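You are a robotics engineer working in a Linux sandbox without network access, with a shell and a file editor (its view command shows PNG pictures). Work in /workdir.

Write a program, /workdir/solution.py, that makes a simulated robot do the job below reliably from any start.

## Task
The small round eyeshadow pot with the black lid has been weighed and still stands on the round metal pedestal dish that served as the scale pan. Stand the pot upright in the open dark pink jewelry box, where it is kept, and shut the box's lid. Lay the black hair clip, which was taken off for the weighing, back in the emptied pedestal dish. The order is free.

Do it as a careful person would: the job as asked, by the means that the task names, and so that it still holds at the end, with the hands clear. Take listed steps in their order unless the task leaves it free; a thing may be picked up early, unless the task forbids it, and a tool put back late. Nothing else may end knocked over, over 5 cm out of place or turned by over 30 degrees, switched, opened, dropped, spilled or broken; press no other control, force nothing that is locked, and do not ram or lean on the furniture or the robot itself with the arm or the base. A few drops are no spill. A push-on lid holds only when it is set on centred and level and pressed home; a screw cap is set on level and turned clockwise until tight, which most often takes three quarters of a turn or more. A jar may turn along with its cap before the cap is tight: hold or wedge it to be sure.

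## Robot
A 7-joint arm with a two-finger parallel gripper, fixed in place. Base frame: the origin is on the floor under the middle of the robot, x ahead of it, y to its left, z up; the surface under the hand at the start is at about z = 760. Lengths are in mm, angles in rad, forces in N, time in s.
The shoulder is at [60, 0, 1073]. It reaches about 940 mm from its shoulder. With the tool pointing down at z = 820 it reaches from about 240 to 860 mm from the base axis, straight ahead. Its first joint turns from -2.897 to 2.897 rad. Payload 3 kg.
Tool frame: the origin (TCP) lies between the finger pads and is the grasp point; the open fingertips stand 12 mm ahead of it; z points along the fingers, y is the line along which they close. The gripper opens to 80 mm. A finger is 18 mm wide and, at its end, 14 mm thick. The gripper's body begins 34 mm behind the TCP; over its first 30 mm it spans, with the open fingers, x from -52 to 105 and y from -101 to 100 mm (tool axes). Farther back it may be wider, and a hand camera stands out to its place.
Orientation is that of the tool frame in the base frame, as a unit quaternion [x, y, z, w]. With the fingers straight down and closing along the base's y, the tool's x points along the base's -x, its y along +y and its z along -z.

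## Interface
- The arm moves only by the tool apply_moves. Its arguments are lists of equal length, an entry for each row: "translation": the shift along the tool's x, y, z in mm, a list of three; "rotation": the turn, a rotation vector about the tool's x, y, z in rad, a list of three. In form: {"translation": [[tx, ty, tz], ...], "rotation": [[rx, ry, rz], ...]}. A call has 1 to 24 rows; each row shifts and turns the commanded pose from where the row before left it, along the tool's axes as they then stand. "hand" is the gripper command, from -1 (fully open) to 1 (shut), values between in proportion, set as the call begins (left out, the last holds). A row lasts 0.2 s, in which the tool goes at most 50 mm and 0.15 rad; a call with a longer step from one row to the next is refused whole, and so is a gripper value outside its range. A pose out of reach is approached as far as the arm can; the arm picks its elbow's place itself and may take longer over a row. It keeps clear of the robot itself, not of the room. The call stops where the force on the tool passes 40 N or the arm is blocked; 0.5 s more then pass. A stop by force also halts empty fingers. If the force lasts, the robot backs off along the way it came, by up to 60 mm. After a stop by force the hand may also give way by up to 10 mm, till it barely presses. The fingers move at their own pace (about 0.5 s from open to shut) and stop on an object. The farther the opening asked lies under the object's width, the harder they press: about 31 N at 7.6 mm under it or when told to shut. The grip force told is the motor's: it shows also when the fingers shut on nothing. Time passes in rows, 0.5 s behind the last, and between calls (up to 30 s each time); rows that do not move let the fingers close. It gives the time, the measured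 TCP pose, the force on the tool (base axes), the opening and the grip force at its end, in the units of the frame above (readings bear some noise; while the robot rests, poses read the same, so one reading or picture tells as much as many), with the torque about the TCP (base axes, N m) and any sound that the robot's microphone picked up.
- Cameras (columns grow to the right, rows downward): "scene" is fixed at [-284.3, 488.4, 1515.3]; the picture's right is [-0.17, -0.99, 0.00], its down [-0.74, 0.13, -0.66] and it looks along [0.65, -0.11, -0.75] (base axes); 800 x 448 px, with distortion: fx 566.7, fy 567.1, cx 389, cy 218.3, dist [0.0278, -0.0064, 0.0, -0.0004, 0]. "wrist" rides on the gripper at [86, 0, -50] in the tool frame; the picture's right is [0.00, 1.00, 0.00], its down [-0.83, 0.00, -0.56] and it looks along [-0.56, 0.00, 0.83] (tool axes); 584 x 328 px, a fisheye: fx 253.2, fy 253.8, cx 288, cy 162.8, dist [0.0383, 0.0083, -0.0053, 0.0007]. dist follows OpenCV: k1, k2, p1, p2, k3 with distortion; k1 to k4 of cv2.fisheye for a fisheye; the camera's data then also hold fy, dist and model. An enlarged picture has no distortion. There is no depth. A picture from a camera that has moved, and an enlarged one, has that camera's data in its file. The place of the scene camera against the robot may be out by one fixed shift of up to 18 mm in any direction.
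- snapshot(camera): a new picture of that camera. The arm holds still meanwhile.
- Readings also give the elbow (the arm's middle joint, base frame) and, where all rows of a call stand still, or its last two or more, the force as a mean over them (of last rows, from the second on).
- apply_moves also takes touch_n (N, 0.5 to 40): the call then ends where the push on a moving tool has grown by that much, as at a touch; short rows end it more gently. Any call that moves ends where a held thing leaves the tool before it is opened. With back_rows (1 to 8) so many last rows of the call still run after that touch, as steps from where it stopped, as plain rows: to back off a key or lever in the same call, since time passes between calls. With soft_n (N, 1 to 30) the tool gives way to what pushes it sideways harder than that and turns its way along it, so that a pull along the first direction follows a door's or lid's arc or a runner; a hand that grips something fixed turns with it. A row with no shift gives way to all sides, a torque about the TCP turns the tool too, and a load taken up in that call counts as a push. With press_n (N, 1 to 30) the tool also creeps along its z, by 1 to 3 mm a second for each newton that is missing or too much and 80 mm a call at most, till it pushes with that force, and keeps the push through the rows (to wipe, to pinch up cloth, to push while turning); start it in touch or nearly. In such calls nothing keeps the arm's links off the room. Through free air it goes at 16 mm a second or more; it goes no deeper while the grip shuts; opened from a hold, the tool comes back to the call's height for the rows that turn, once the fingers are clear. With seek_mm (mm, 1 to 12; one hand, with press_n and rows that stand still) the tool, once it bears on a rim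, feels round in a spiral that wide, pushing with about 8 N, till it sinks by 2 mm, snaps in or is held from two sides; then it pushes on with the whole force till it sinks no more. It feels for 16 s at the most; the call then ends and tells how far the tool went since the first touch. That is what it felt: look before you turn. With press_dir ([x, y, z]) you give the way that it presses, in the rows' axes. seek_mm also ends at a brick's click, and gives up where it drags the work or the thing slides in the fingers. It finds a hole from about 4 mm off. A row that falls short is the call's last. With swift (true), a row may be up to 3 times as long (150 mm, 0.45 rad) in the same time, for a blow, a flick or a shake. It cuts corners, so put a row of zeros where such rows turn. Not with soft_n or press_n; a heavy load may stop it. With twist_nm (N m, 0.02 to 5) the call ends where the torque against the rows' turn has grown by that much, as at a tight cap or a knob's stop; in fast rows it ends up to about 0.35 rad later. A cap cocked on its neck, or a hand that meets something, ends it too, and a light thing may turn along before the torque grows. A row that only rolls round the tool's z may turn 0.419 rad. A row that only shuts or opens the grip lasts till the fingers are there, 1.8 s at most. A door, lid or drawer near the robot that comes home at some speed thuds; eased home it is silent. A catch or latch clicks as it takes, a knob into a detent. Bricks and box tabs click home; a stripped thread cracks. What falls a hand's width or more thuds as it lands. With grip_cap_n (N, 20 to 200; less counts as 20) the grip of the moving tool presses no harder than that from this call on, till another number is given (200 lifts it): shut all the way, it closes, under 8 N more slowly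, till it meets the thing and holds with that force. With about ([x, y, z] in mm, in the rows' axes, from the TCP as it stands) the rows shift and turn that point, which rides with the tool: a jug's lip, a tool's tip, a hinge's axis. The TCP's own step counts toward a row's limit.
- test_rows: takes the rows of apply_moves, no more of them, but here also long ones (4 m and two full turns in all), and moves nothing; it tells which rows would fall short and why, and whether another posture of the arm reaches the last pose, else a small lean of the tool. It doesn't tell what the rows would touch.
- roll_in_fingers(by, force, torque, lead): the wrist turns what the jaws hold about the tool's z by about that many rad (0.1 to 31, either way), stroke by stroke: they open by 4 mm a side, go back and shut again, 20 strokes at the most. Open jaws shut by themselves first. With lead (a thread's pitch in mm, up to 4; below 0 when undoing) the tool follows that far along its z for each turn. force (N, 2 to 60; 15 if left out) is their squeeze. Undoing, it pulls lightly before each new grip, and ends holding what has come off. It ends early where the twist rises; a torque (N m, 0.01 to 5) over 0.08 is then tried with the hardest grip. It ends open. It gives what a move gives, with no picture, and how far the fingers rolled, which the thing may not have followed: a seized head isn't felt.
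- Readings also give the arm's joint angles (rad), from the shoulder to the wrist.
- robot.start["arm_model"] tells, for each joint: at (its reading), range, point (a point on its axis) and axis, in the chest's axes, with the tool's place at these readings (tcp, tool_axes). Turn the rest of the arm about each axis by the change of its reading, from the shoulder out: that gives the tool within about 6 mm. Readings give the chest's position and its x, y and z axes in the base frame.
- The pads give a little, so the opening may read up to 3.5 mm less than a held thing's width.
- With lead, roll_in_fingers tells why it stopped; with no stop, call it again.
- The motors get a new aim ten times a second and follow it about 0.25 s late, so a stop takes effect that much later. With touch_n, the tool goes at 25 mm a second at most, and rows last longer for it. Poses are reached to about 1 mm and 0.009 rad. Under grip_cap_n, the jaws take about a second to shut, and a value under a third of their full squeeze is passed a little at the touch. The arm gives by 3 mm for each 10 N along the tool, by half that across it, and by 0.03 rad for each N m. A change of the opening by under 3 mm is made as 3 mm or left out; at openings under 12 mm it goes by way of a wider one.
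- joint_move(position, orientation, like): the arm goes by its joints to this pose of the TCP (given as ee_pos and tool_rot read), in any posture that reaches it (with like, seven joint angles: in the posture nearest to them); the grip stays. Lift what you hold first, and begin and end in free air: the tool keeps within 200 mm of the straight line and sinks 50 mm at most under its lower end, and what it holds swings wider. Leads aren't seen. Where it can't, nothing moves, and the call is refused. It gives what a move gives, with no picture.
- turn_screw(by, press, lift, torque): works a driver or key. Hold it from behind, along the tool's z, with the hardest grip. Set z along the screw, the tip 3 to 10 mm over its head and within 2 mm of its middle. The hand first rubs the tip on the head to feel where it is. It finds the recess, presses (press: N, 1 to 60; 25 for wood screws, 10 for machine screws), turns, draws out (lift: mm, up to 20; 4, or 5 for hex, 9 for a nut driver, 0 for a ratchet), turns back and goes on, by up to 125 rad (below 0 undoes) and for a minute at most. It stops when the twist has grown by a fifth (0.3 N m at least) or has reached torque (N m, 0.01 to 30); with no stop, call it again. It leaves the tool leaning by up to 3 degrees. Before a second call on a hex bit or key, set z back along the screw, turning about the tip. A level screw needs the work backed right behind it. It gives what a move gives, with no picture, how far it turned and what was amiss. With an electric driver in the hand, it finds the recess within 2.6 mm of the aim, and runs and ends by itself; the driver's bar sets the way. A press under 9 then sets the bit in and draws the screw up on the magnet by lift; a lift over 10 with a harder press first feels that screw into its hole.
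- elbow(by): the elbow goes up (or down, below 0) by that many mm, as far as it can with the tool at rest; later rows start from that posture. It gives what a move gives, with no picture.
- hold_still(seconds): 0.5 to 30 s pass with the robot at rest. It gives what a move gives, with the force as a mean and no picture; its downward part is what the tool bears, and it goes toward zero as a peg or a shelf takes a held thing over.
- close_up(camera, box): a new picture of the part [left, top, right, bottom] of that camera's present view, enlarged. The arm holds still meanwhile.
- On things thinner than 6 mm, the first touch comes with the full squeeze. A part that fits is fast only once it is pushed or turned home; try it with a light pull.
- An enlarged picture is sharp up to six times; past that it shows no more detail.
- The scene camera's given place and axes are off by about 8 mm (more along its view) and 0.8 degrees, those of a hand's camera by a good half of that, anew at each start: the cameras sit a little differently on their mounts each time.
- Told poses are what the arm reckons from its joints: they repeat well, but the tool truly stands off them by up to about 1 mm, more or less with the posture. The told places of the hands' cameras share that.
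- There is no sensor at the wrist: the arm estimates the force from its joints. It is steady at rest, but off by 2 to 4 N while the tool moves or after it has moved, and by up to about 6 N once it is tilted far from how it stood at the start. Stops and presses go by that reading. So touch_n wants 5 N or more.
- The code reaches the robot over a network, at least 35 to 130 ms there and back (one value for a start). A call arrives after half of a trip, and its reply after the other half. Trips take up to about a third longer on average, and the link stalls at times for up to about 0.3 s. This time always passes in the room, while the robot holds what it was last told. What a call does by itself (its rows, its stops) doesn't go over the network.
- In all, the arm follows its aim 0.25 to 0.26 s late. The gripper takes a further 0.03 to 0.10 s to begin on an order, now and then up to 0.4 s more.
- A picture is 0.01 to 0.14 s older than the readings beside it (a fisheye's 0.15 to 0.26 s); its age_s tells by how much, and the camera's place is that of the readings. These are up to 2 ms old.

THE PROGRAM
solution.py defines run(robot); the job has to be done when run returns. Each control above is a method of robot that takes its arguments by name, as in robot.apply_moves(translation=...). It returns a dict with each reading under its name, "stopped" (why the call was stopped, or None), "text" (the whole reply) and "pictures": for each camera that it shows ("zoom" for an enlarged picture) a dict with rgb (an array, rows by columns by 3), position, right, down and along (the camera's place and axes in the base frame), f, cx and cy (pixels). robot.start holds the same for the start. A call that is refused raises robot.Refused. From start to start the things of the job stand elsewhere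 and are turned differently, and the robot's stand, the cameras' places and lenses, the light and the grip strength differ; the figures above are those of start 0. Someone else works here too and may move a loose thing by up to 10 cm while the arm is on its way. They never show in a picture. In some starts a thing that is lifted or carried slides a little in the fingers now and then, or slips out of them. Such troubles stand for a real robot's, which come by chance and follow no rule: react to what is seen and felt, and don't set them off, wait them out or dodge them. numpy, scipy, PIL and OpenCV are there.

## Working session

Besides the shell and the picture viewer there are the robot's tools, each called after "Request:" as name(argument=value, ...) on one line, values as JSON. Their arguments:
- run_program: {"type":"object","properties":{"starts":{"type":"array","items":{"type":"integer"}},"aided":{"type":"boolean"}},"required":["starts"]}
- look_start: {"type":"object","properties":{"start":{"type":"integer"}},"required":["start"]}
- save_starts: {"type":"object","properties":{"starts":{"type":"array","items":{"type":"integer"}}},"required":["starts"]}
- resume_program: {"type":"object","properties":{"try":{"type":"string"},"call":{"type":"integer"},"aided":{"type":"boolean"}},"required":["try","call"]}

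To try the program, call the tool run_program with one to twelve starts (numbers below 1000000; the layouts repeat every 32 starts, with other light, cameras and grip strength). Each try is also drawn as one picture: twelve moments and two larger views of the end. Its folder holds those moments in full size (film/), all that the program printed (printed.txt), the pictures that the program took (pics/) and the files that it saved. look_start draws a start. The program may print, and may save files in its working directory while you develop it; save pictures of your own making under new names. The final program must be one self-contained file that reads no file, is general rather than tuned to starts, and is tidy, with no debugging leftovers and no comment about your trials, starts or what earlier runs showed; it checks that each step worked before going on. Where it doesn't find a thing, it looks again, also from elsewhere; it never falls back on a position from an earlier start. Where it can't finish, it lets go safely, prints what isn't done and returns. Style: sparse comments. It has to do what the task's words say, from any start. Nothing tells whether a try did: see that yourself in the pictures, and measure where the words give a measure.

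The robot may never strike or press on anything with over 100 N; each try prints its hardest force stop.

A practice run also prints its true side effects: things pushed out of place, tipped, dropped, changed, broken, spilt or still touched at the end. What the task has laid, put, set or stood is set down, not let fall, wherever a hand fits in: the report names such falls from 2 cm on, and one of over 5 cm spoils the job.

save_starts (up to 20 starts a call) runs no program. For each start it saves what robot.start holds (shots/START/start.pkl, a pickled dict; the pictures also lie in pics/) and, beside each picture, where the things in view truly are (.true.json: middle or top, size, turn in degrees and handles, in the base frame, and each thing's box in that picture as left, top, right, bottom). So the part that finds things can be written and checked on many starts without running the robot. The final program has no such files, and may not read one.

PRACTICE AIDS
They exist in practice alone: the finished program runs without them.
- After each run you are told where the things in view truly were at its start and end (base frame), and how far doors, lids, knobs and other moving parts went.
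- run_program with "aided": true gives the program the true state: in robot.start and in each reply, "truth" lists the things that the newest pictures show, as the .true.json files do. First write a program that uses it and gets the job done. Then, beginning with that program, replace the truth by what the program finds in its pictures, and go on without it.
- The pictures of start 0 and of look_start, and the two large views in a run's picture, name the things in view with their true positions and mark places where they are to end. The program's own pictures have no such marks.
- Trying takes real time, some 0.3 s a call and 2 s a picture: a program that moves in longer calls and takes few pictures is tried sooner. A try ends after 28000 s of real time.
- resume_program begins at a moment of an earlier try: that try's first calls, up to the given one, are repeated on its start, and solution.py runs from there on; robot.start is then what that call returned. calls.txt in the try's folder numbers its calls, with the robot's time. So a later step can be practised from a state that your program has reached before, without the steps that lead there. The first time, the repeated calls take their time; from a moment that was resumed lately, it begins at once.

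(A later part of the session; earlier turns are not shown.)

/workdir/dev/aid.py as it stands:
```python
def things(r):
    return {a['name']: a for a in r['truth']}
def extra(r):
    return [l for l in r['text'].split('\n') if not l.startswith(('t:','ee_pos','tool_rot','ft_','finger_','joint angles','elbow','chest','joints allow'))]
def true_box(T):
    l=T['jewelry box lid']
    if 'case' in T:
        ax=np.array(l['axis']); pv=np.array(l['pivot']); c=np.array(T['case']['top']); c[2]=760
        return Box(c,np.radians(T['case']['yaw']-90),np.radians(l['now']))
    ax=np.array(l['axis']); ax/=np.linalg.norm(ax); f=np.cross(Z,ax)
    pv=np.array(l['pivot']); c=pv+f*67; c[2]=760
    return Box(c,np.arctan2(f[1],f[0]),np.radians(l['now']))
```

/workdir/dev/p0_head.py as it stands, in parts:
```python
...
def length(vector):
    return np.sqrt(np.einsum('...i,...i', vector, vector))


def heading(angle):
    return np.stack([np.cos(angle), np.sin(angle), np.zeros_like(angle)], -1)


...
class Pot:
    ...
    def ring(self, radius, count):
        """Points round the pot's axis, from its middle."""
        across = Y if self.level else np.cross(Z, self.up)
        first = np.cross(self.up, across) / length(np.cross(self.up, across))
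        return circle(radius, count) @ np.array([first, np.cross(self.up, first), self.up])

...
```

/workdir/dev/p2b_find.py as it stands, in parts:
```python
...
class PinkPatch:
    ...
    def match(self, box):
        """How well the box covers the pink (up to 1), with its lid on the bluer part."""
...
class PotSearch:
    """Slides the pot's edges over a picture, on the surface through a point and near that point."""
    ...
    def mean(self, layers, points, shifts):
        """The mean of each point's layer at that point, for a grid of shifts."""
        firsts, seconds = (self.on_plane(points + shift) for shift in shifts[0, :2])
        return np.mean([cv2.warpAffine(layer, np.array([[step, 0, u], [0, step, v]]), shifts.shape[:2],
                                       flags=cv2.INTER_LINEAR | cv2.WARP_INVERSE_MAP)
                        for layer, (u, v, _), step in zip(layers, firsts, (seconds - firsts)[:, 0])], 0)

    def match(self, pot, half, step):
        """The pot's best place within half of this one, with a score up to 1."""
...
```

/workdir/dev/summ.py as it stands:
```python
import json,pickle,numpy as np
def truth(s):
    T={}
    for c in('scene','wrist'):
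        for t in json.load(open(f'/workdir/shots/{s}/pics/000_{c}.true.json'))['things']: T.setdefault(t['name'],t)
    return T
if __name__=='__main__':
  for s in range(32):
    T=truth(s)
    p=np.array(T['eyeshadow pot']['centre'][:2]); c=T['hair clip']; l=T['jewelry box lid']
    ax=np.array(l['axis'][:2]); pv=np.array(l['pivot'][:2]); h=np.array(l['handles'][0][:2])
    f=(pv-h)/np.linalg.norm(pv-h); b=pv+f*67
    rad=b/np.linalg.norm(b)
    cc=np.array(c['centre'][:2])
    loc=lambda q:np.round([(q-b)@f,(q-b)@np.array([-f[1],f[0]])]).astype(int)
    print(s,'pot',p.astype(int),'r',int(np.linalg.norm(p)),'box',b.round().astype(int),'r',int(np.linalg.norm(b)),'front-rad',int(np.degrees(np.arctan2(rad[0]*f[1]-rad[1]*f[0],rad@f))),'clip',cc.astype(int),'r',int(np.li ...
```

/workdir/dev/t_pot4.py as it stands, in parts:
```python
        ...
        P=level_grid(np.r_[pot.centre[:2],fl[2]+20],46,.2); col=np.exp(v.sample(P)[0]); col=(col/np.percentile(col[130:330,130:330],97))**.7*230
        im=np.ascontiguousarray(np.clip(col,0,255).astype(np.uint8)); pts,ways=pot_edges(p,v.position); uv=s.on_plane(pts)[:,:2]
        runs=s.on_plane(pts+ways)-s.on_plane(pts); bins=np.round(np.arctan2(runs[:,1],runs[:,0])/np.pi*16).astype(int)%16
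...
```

View /workdir/dev/g.png

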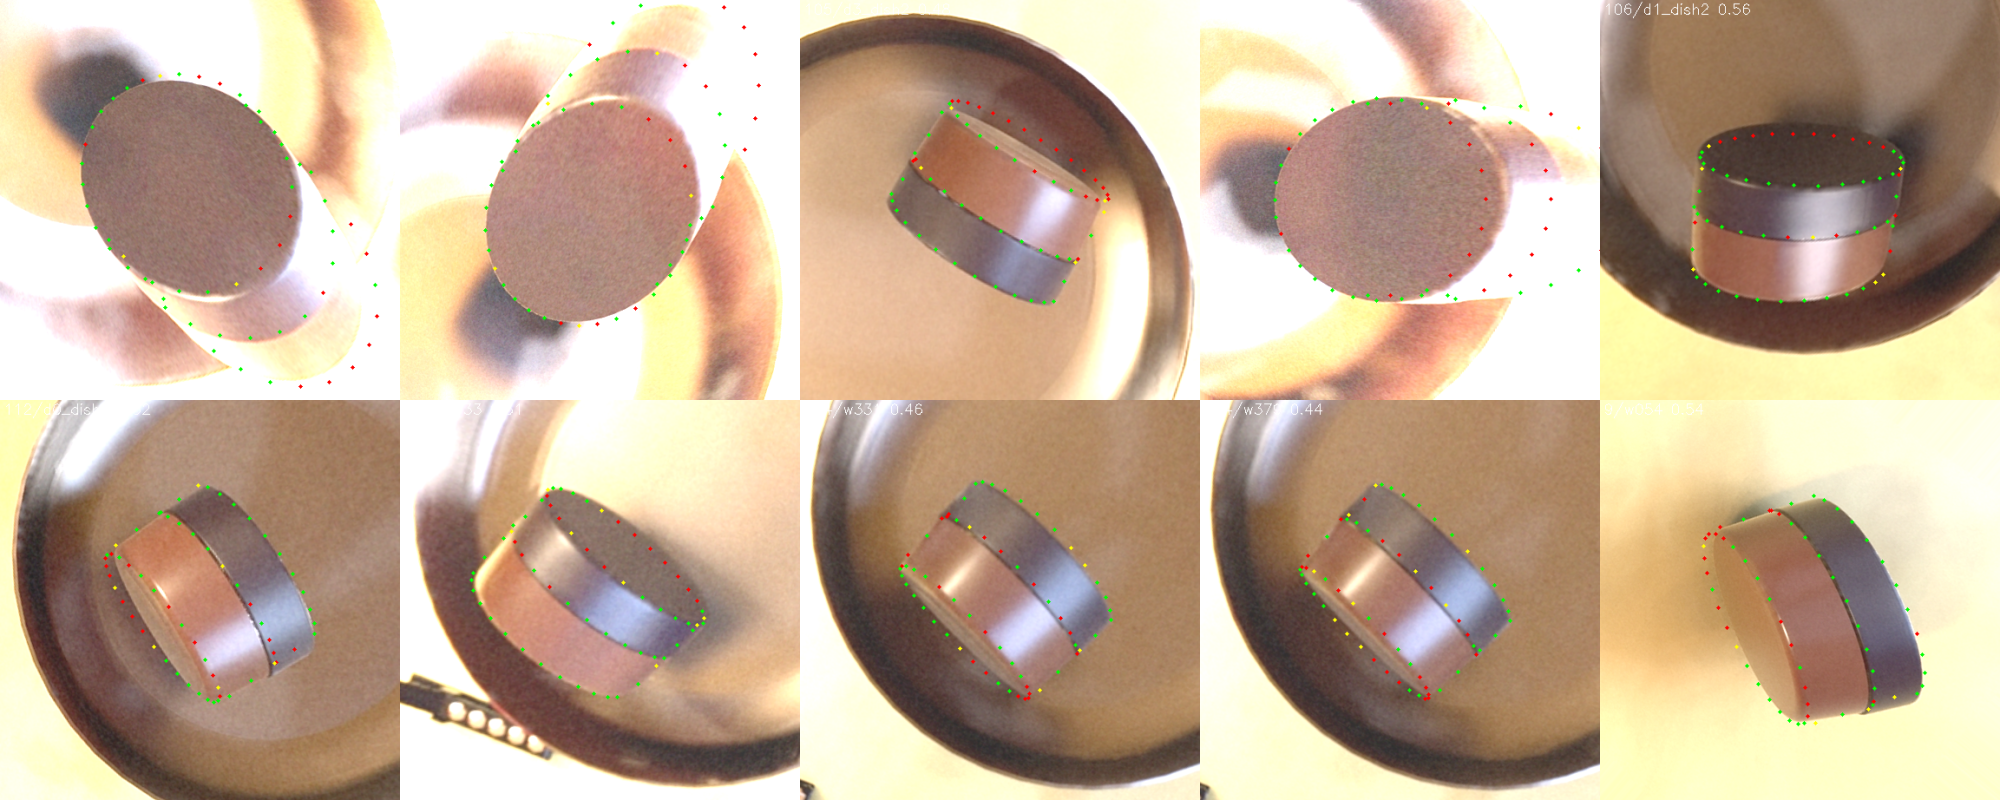

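```bash
cd /workdir/dev && cat > t_pot5.py <<'EOF'
from t_pot3 import *
import data
P=dict(a=12.3,ra=22.,b=1.5,rb=22.,c=-12.3,rc=20.8,sl=21.5,sb=21.5,t=.07,h=22.)
def edges(pot,eye):
    sight, spokes = eye - pot.centre, pot.ring(1.0, 28)
    side = np.cross(pot.up, sight) / length(np.cross(pot.up, sight))
    points = [pot.centre + step * pot.up + sign * (P['sl'] if step>0 else P['sb']) * side for step in (-9, -3, 4, 9) for sign in (-1, 1)]
    ways = [pot.up] * len(points)
    for step, radius in ((P['a'],P['ra']), (P['b'],P['rb']), (P['c'],P['rc'])):
        seen = spokes[(spokes @ sight > 30) | ((abs(step)>5)&(step * (sight @ pot.up) > 400))]
        points += [*(pot.centre + step * pot.up + radius * seen)]
        ways += [*np.cross(pot.up, seen)]
    return np.array(points), np.array(ways)
PotSearch.match.__globals__['pot_edges']=edges
S=[]; seen=set()
for kind,n,v,fl,half,pot in C:
    if pot is not None and not pot.level and not (n.startswith('107/d') and n[5] in '3456'):
        S.append((PotSearch(v,np.r_[pot.centre[:2],fl[2]],4),pot,fl[2]))
def score():
    o=[]
    for s,pot,z in S:
        y=np.arctan2(pot.up[1],pot.up[0])
        o.append(s.best([Pot(np.r_[pot.centre[:2],z+P['h']],heading(y+d)*np.cos(P['t'])+np.sin(P['t'])*Z) for d in np.radians(np.arange(-6,7,3))],3,.5)[0])
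    return np.mean(o),np.min(o)
best=score(); print(len(S),best)
for it in range(3):
  for k in P:
    st={'t':.02}.get(k,.4)
    for d in (st,-st):
        while True:
            P[k]+=d; s=score()
            if s[0]>best[0]+1e-3: best=s
            else: P[k]-=d; break
  print(best,{k:round(v,2) for k,v in P.items()},flush=True)
EOF
time python3 t_pot5.py
```

```text
46 (np.float32(0.6871869), np.float32(0.22454365))
(np.float32(0.72254527), np.float32(0.33429778)) {'a': 12.3, 'ra': 21.6, 'b': 1.1, 'rb': 21.6, 'c': -12.3, 'rc': 20.4, 'sl': 21.9, 'sb': 21.1, 't': 0.07, 'h': 21.2}
(np.float32(0.73224896), np.float32(0.3425842)) {'a': 12.3, 'ra': 21.6, 'b': 0.7, 'rb': 21.6, 'c': -12.7, 'rc': 20.4, 'sl': 21.9, 'sb': 21.1, 't': 0.07, 'h': 20.4}
(np.float32(0.7367732), np.float32(0.34716848)) {'a': 12.3, 'ra': 22.0, 'b': 0.7, 'rb': 21.6, 'c': -12.7, 'rc': 20.4, 'sl': 21.9, 'sb': 21.1, 't': 0.07, 'h': 19.6}
real	0m27.030s
user	0m25.915s
sys	0m1.063s
```

```bash
cd /workdir && wc -l dev/p*.py && cat dev/build.sh && cat dev/p0_head.py && cat dev/p1_motion.py
```

```text
  201 dev/p0_head.py
  280 dev/p1_motion.py
   54 dev/p2_truth.py
   83 dev/p2a_view.py
  340 dev/p2b_find.py
  546 dev/p3_task.py
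    8 dev/plan.py
 1512 total
cd /workdir/dev; cat p0_head.py p1_motion.py p2a_view.py p2b_find.py p3_task.py > ../solution.py
[ "$1" = spy ] && cat spy.py >> ../solution.py
[ -n "$2" ] && cat $2 >> ../solution.py
python3 -m py_compile ../solution.py; rm -rf ../__pycache__
"""Put the eyeshadow pot in the jewelry box, shut the lid, lay the hair clip in the dish."""
from contextlib import suppress
from dataclasses import dataclass, replace
from itertools import chain, product

import cv2
import numpy as np
from scipy import ndimage, optimize
from scipy.spatial.transform import Rotation

# Sizes in mm; heights are above the table.
TABLE = 760.0
BOX_HALF = np.array([65.0, 95.0])
BOX_WALL, BOX_RIM = 5.0, 85.0
HINGE = np.array([-67.0, 0.0, BOX_RIM])
LID_LENGTH, LID_THICK, TAB_LENGTH, LID_OPEN = 132.0, 17.0, 19.0, np.radians(100)
DISH_RADIUS, DISH_RIM, DISH_FLOOR = 65.0, 93.0, 74.0
POT_RADIUS, POT_HEIGHT = 22.5, 25.0
CLIP_LENGTH, CLIP_WIDTH, CLIP_HEIGHT = 52.0, 11.0, 7.0
TIP = 12.0
NEAR, FAR = 320.0, 880.0

X, Y, Z = np.eye(3)
DOWN = np.diag([-1.0, 1.0, -1.0])


class Trouble(Exception):
    """A step did not work out."""


# ---------------------------------------------------------------- geometry

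def rotation(vector):
    vector = np.asarray(vector, float)
    return Rotation.from_rotvec(vector.reshape(-1, 3)).as_matrix().reshape(vector.shape + (3,))


def turned(axis, angle):
    return rotation(np.multiply.outer(angle, axis))


def wrap(angle):
    return (angle + np.pi) % (2 * np.pi) - np.pi


def length(vector):
    return np.sqrt(np.einsum('...i,...i', vector, vector))


def heading(angle):
    return np.stack([np.cos(angle), np.sin(angle), np.zeros_like(angle)], -1)


def circle(radius, count):
    return radius * heading(np.arange(count) * 2 * np.pi / count)


def grid(*values):
    return np.array(list(product(*values)), float).T


def hand_axes(yaw, pitch=0.0, roll=0.0):
    """Fingers down at this yaw, then rolled about the hand's x and pitched about its y."""
    return turned(Z, yaw) @ DOWN @ turned(X, roll) @ turned(Y, pitch)


def make_pose(position, axes):
    """A pose is (x, y, z, yaw, lean about x, lean about y), which interpolates well."""
    lean = np.cross(-Z, axes[..., 2])
    size = length(lean)[..., None]
    lean = lean * np.arctan2(size, -axes[..., 2, 2, None]) / np.maximum(size, 1e-9)
    level = rotation(-lean) @ axes @ DOWN
    yaw = np.arctan2(level[..., 1, 0], level[..., 0, 0])[..., None]
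    shape = np.broadcast_shapes(np.shape(position)[:-1], yaw.shape[:-1])
    return np.concatenate([np.broadcast_to(part, shape + part.shape[-1:])
                           for part in (np.asarray(position, float), yaw, lean[..., :2])], -1)


def pose_axes(pose):
    lean = np.concatenate([pose[..., 4:], np.zeros_like(pose[..., :1])], -1)
    return rotation(lean) @ turned(Z, pose[..., 3]) @ DOWN


def shifted(pose, shift):
    pose = np.array(pose)
    pose[..., :3] += shift
    return pose


def between(start, end, steps):
    """Poses from just after start up to end, along the last axis but one."""
    part = np.arange(1, steps + 1)[:, None] / steps
    return start[..., None, :] + part * (end - start)[..., None, :]


def camera_axes(picture):
    return np.column_stack([picture[name] for name in ('right', 'down', 'along')])


def on_table(point):
    return np.array([point[0], point[1], TABLE])


def in_reach(points):
    return (length(points[..., :2]) > NEAR) & (length(points[..., :2]) < FAR)


def block_distance(points, low, high):
    low, high = np.asarray(low, float), np.asarray(high, float)
    over = np.abs(points - (low + high) / 2) - (high - low) / 2
    return length(np.maximum(over, 0)) + np.minimum(over.max(-1), 0)


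@dataclass
class Box:
    """The box's own x points out of its front, its y along the hinge."""
    foot: np.ndarray
    yaw: float
    lid: float = LID_OPEN

    def local(self, points):
        return (points - self.foot) @ turned(Z, self.yaw)

    def world(self, points):
        return np.asarray(points, float) @ turned(Z, self.yaw).T + self.foot

    def on_lid(self, points):
        """From the lid's axes (out from the hinge, along it, through the lid) to the base frame."""
        return self.world(np.asarray(points, float) @ turned(Y, -self.lid).T + HINGE)

    def corners(self):
        rim = grid((-BOX_HALF[0], BOX_HALF[0]), (-BOX_HALF[1], BOX_HALF[1]), [BOX_RIM + 2]).T
        return np.vstack([self.world(rim), self.on_lid(grid([LID_LENGTH + 2], (-90, 90), (0, LID_THICK)).T)])

    def covers(self, point):
        return (np.abs(self.local(point)[:2]) < BOX_HALF).all()

    def body_distance(self, points):
        p, inner = self.local(points), BOX_HALF - BOX_WALL
        solid = block_distance(p, [*-BOX_HALF, 0], [*BOX_HALF, BOX_RIM])
        return np.maximum(solid, -block_distance(p, [*-inner, BOX_WALL], [*inner, 1000]))

    def lid_distance(self, points):
        p = (self.local(points) - HINGE) @ turned(Y, -self.lid)
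        slab = block_distance(p, [0, -BOX_HALF[1], 0], [LID_LENGTH, BOX_HALF[1], LID_THICK])
        return np.minimum(slab, block_distance(p, [LID_LENGTH, -21, 6], [LID_LENGTH + TAB_LENGTH, 21, 13]))


@dataclass
class Pot:
    centre: np.ndarray
    up: np.ndarray

    @property
    def level(self):
        return abs(self.up[2]) > 0.98

    def ring(self, radius, count):
        """Points round the pot's axis, from its middle."""
        across = Y if self.level else np.cross(Z, self.up)
        first = np.cross(self.up, across) / length(np.cross(self.up, across))
        return circle(radius, count) @ np.array([first, np.cross(self.up, first), self.up])

    def top(self):
        return self.centre + POT_HEIGHT / 2 * Z + circle(POT_RADIUS, 6)

    def balls(self):
        return np.array([(*(self.centre + point + side * (POT_HEIGHT / 2 - 2) * self.up), 3)
                         for point in self.ring(POT_RADIUS - 2, 16) for side in (-1, 1)])


def stance(up):
    """The tilt of a pot with this axis, and its middle's height over its lowest point."""
    tilt = np.arccos(np.clip(up[..., 2], -1, 1))
    return tilt, POT_RADIUS * np.sin(tilt) + POT_HEIGHT / 2 * np.abs(np.cos(tilt))


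@dataclass
class Clip:
    centre: np.ndarray
    yaw: float

    def outline(self):
        return self.centre + grid((-32, 0, 32), (-9, 9), [2]).T @ turned(Z, self.yaw).T

    def balls(self):
        return np.array([(*(self.centre + step * heading(self.yaw)), 7) for step in range(-24, 25, 8)])


def dish_ring(foot):
    return foot + (DISH_RIM + 2) * Z + circle(DISH_RADIUS + 2, 8)


def dish_distance(foot, points):
    p = points - foot
    p = np.stack([length(p[..., :2]), p[..., 2]], -1)
    bowl = block_distance(p, [-DISH_RADIUS - 1, 55], [DISH_RADIUS + 1, DISH_RIM])
    hollow = np.minimum(p[..., 1] - DISH_FLOOR, (p[..., 1] - DISH_FLOOR + 45 - p[..., 0]) / 1.42)
    return np.minimum(np.maximum(bowl, hollow), block_distance(p, [-42, 0], [42, 55]))


# ---------------------------------------------------------------- the arm's shape and motion

def outline(x, y, z, radius=3.0, spacing=8.0):
    """Small balls just inside a rectangle that spans these x and y ranges."""
    xs, ys = (np.linspace(a + radius, b - radius, 2 + int((b - a - 2 * radius) / spacing))
              for a, b in (x, y))
    return [(u, v, z, radius) for u, v in product(xs, ys)
            if u in (xs[0], xs[-1]) or v in (ys[0], ys[-1])]


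def finger_balls(gap):
    balls = []
    for z, inner, outer in ((9, 0, 14), (3, 0, 14), (-3, 0, 15), (-12, 8, 20), (-21, 12, 26), (-30, 12, 26)):
        balls += outline((-10, 10), (gap / 2 + inner, gap / 2 + outer), z)
    return np.vstack([balls, np.multiply(balls, [1, -1, 1, 1])])


def palm_balls():
    balls = []
    for z, x, y in ((-37, 20, 99), (-45, 23, 102), (-55, 25, 102), (-67, 27, 102),
                    (-80, 30, 104), (-94, 32, 106), (-108, 32, 106)):
        balls += outline((-x, x), (-y, y), z, spacing=8 if z > -60 else 14)
    for z in (-48, -62, -78, -96):
        balls += outline((-53, -28), (-15, 15), z)
    balls += [(x, 0, -93 + (x - 30) * 0.42, 8) for x in range(30, 80, 8)]
    balls += [(92, y, -65, 19) for y in (-5, 5)]
    balls += [(0, 0, z, 47) for z in (-125, -150, -175, -205, -245)]
    balls += [(0, -50, -132, 32), (0, -78, -128, 26), (0, 60, -122, 12), (0, 85, -120, 14)]
    return np.array(balls, float)


PALM = palm_balls()
# Along the forearm, along the wrist's axis, radius.
FOREARM = np.array([(0, 0, 46), (0, 40, 47), (0, 80, 47), (-45, 88, 40), (-90, 85, 40), (-135, 70, 44),
                    (-175, 40, 56), (-215, 0, 60), (-270, 0, 60), (-330, 0, 65)], float)
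NO_LOAD = np.zeros((0, 4))


def hand_balls(gap):
    return np.vstack([PALM, finger_balls(gap)])


def hand_clearance(distance, poses, balls):
    points = poses[..., None, :3] + balls[:, :3] @ np.swapaxes(pose_axes(poses), -1, -2)
    return (distance(points) - balls[:, 3]).min(-1)


def least_change(jacobian, miss):
    normal = jacobian.transpose(0, 2, 1) @ jacobian + 2e-5 * np.eye(6)
    change = (jacobian @ np.linalg.solve(normal, miss[..., None]))[..., 0]
    return change / np.maximum(np.abs(change).max(-1, keepdims=True) / 0.5, 1)


class Kinematics:
    def __init__(self, start):
        model, chest = start['arm_model'], np.array(start['chest position'])
        self.home, self.range = np.array(model['at']), np.array(model['range'])
        self.points = np.array(model['point']) + chest
        self.axes = np.array(model['axis']) / length(np.array(model['axis']))[:, None]
        self.tcp = np.array(start['ee_pos'], float)
        self.tool = Rotation.from_quat(start['tool_rot']).as_matrix()

    def forward(self, joints):
        turns = rotation((joints - self.home)[..., None] * self.axes)
        frame, place, points, axes = np.eye(3), self.points[0], [], []
        for i, link in enumerate(np.diff([*self.points, self.tcp], axis=0)):
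            frame = frame @ turns[..., i, :, :]
            points.append(np.broadcast_to(place, joints.shape[:-1] + (3,)))
            axes.append(frame @ self.axes[i])
            place = place + frame @ link
        return np.stack(points, -2), np.stack(axes, -2), place, frame @ self.tool

    def follow(self, joints, paths):
        """Joint angles along each path (paths by steps by pose) and whether the arm can follow it."""
        joints, goals = np.tile(joints, (len(paths), 1)), pose_axes(paths)
        able, track = np.ones(len(paths), bool), []
        for step in range(paths.shape[1]):
            for _ in range(7):
                points, axes, tcp, tool = self.forward(joints)
                turn = Rotation.from_matrix(goals[:, step] @ tool.transpose(0, 2, 1)).as_rotvec()
                miss = np.hstack([(paths[:, step, :3] - tcp) / 1000, turn])
                if (length(miss[able]) < 0.001).all():
                    break
                jac = np.concatenate([np.cross(axes, tcp[:, None] - points) / 1000, axes], -1)
                change = least_change(jac, miss)
                last = np.clip(joints[:, 6] + change[:, 6], *self.range[6]) - joints[:, 6]
                at_end = np.abs(last - change[:, 6]) > 1e-9
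                if at_end.any():
                    # With the last joint at its end, the elbow swings round instead.
                    rest = least_change(jac[:, :6], miss - jac[:, 6] * last[:, None])
                    change[at_end] = np.column_stack([rest, last])[at_end]
                joints = joints + change
                joints[:, 3] = np.maximum(joints[:, 3], 0.55)
            able &= length(miss) < 0.003
            track.append(joints)
        track = np.stack(track, 1)
        low, high = self.range[:, 0] + 0.06, self.range[:, 1] - 0.06
        low[[2, 3, 6]], high[[2, 6]] = (-1.1, 0.62, -np.inf), (1.1, np.inf)
        low, high = np.minimum(low, track[:, :1]), np.maximum(high, track[:, :1])
        return track, able & ((track >= low) & (track <= high)).all((1, 2))

    def clearance(self, distance, joints):
        points, axes, _, _ = self.forward(joints)
        centres = points[..., 4:5, :] + FOREARM[:, :2] @ axes[..., 4:6, :]
        return (distance(centres) - FOREARM[:, 2]).min(-1)

    def bearing(self, pose):
        return np.arctan2(pose[..., 1] - self.points[0, 1], pose[..., 0] - self.points[0, 0])


class Arm:
    def __init__(self, robot):
        self.robot, self.model = robot, Kinematics(robot.start)
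        self.note(robot.start)
        self.load, self.goal, self.shunned = NO_LOAD, self.pose, []
        picture = robot.start['pictures']['wrist']
        self.lens = (picture['position'] - self.position) @ self.axes
        self.lens_axes = self.axes.T @ camera_axes(picture)

    def note(self, reply, aim=None):
        self.reply, self.joints, self.gap = reply, np.array(reply['joint angles']), reply['finger_gap']
        self.position = np.array(reply['ee_pos'], float)
        self.axes = Rotation.from_quat(reply['tool_rot']).as_matrix()
        self.pose = make_pose(self.position, self.axes)
        if aim is not None:
            off = Rotation.from_matrix(self.axes.T @ pose_axes(aim)).magnitude()
            if length(aim[:3] - self.position) < 1.2 and off < 0.01:
                self.pose = aim
        return reply

    def move(self, poses, step=26.0, **options):
        """Goes through the poses; returns the last reply, whose 'arrived' tells if it got there."""
        poses = np.array(poses, float).reshape(-1, 6)
        poses[:, 3] -= 2 * np.pi * np.round((poses[0, 3] - self.pose[3]) / (2 * np.pi))
        path = [self.pose]
        for pose in poses:
            change = pose - path[-1]
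            steps = max(length(change[:3]) / step, length(change[3:]) / 0.13)
            if steps > 1e-6:
                path.extend(between(path[-1], pose, int(steps) + 1))
        path = np.array(path + path[-1:])
        axes = pose_axes(path)
        shifts = np.einsum('nij,ni->nj', axes[:-1], np.diff(path[:, :3], axis=0))
        turns = Rotation.from_matrix(axes[:-1].transpose(0, 2, 1) @ axes[1:]).as_rotvec()
        for first in range(0, len(shifts), 24):
            rows = slice(first, first + 24)
            reply = self.robot.apply_moves(translation=shifts[rows].tolist(),
                                           rotation=turns[rows].tolist(), **options)
            arrived = not reply['stopped'] and 'out of reach' not in reply['text']
            self.note(reply, path[1:][rows][-1] if arrived else None)
            if not arrived:
                break
        return {**reply, 'arrived': arrived}

    def set_gap(self, gap):
        still = [[0.0, 0.0, 0.0]] * 3
        self.note(self.robot.apply_moves(translation=still, rotation=still, hand=1 - gap / 40), self.pose)
        return self.gap

    def unwound(self, strokes):
        """Gives each stroke the whole turns that keep the last joint inside its range."""
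        first = strokes[:, 0]
        swing = wrap(self.model.bearing(first) - self.model.bearing(self.pose))
        last = self.joints[6] + swing - (first[:, 3] - self.pose[3])
        strokes = strokes.copy()
        turns = np.round((last - self.model.range[6].mean()) / (2 * np.pi))
        strokes[..., 3] += 2 * np.pi * turns[:, None]
        return strokes

    def route(self, room, stroke, margin=18.0):
        """The lowest short way to the stroke's first pose that the arm can go, or None."""
        goal, balls = stroke[0], np.vstack([PALM, finger_balls(self.gap), self.load])
        middle = (self.pose + goal) / 2
        ways = [np.vstack([self.pose, between(self.pose, goal, 4)])]
        costs = [0.0]
        for height, side in product((120, 160, 210, 270, 320), [0 * X, *circle(130, 8), *circle(260, 8)]):
            way = np.array([self.pose, self.pose, shifted(middle, side), goal, goal])
            way[1:4, 2] = np.maximum(way[1:4, 2], TABLE + height)
            ways.append(way)
            costs.append(length(np.diff(way[:, :3], axis=0)).sum() + 3 * height * (len(self.load) > 0))
        ways = np.array(ways)[np.argsort(costs)]
        ends = hand_clearance(room, np.array([self.pose, goal]), balls)
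        for some in np.array_split(ways, [1, 8, 24, 48]):
            paths = np.concatenate([between(some[:, i], some[:, i + 1], steps)
                                    for i, steps in enumerate((6, 14, 14, 6))], 1)
            away = length(paths[:, :, None, :3] - [self.pose[:3], goal[:3]])
            need = np.minimum(margin, (ends - 1.5 + 0.04 * away).min(-1))
            whole = np.concatenate([paths, np.broadcast_to(stroke, (len(some),) + stroke.shape)], 1)
            track, able = self.model.follow(self.joints, whole)
            forearm = self.model.clearance(room, track[:, :paths.shape[1]])
            able &= forearm.min(1) > min(2.0, self.model.clearance(room, self.joints) - 1)
            for i in np.flatnonzero(able):
                if (hand_clearance(room, paths[i], balls) > need[i]).all():
                    return some[i]
        return None

    def unseen(self, room, poses, points):
        """The share of the points that the hand's camera would not see from each pose."""
        axes = pose_axes(poses)
        eye = (poses[:, :3] + axes @ self.lens)[:, None]
        x, y, z = np.moveaxis((points - eye) @ axes @ self.lens_axes, -1, 0)
        framed = (np.abs(np.arctan2(y, z) + 0.18) < 0.4) & (np.abs(np.arctan2(x, np.hypot(y, z))) < 0.75)
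        open_air = [room(eye + part * (points - eye)) > 0 for part in np.linspace(0.05, 0.9, 24)]
        return 1 - (framed & np.all(open_air, 0)).mean(1)

    def rank(self, task, count=12):
        """The task's best strokes by cost and clearance, as (cost, index) pairs."""
        strokes, costs = self.unwound(task.strokes), task.costs
        for pose in self.shunned:
            off = strokes[:, 0] - pose
            costs = costs + 4 * ((length(off[:, :3]) < 40) & (np.abs(wrap(off[:, 3])) < 0.6))
        best, order = [], np.argsort(costs, kind='stable')
        rooms = task.rooms * (strokes.shape[1] // len(task.rooms))
        for first in range(0, len(order), 300):
            some = order[first:first + 300]
            if len(best) >= count and costs[some[0]] > best[count - 1][0]:
                break
            clear = np.full(len(some), np.inf)
            for step in reversed(range(len(rooms))):
                clear = np.minimum(clear, hand_clearance(rooms[step], strokes[some, step], task.balls))
                some, clear = some[clear > task.least], clear[clear > task.least]
                if not len(some):
                    break
            else:
                paths = np.concatenate([between(self.pose, strokes[some, 0], 6), strokes[some, 1:]], 1)
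                track, able = self.model.follow(self.joints, paths)
                track = track[:, 5:]
                forearm = np.min([self.model.clearance(room, track[:, step])
                                  for step, room in enumerate(rooms)], 0)
                stretch = 3 * np.maximum(1.0 - track[..., 3].min(1), 0)
                twist = np.maximum(np.abs(track[..., 2]).max(1) - 0.4, 0)
                total = (costs[some] + 10 * np.maximum(1 - clear / task.want, 0)
                         + 10 * np.maximum(1 - forearm / 20, 0) + 10 * (stretch + twist))
                if task.watch is not None:
                    total += 25 * self.unseen(rooms[0], strokes[some, 0], task.watch)
                able &= forearm > 3
                best = sorted(best + list(zip(total[able], some[able])))
        return best[:count]

    def approach(self, room, task):
        """Travels to the start of the task's best stroke and returns its index."""
        for _, index in self.rank(task):
            way = self.route(room, self.unwound(task.strokes[index][None])[0])
            if way is not None:
                self.goal, reply = way[-1], self.move(way)
                if not reply['arrived']:
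                    raise Trouble(f'the arm stopped on its way ({reply["stopped"] or "out of reach"})')
                return index
        raise Trouble('there is no clear way for the hand')


@dataclass
class Task:
    """Ways to do a step: strokes (ways by poses), their costs, and the clearance that they need."""
    strokes: np.ndarray
    costs: np.ndarray
    rooms: list
    balls: np.ndarray
    least: float
    want: float
    watch: np.ndarray = None


@dataclass
class Room:
    """Distance from points to what the hand must not hit."""
    box: Box = None
    dish: np.ndarray = None
    floor: float = TABLE

    def __call__(self, points):
        distance = points[..., 2] - self.floor
        if self.box is not None:
            distance = np.minimum(distance, self.box.body_distance(points))
            distance = np.minimum(distance, self.box.lid_distance(points))
        if self.dish is not None:
            distance = np.minimum(distance, dish_distance(self.dish, points))
        return distance
```

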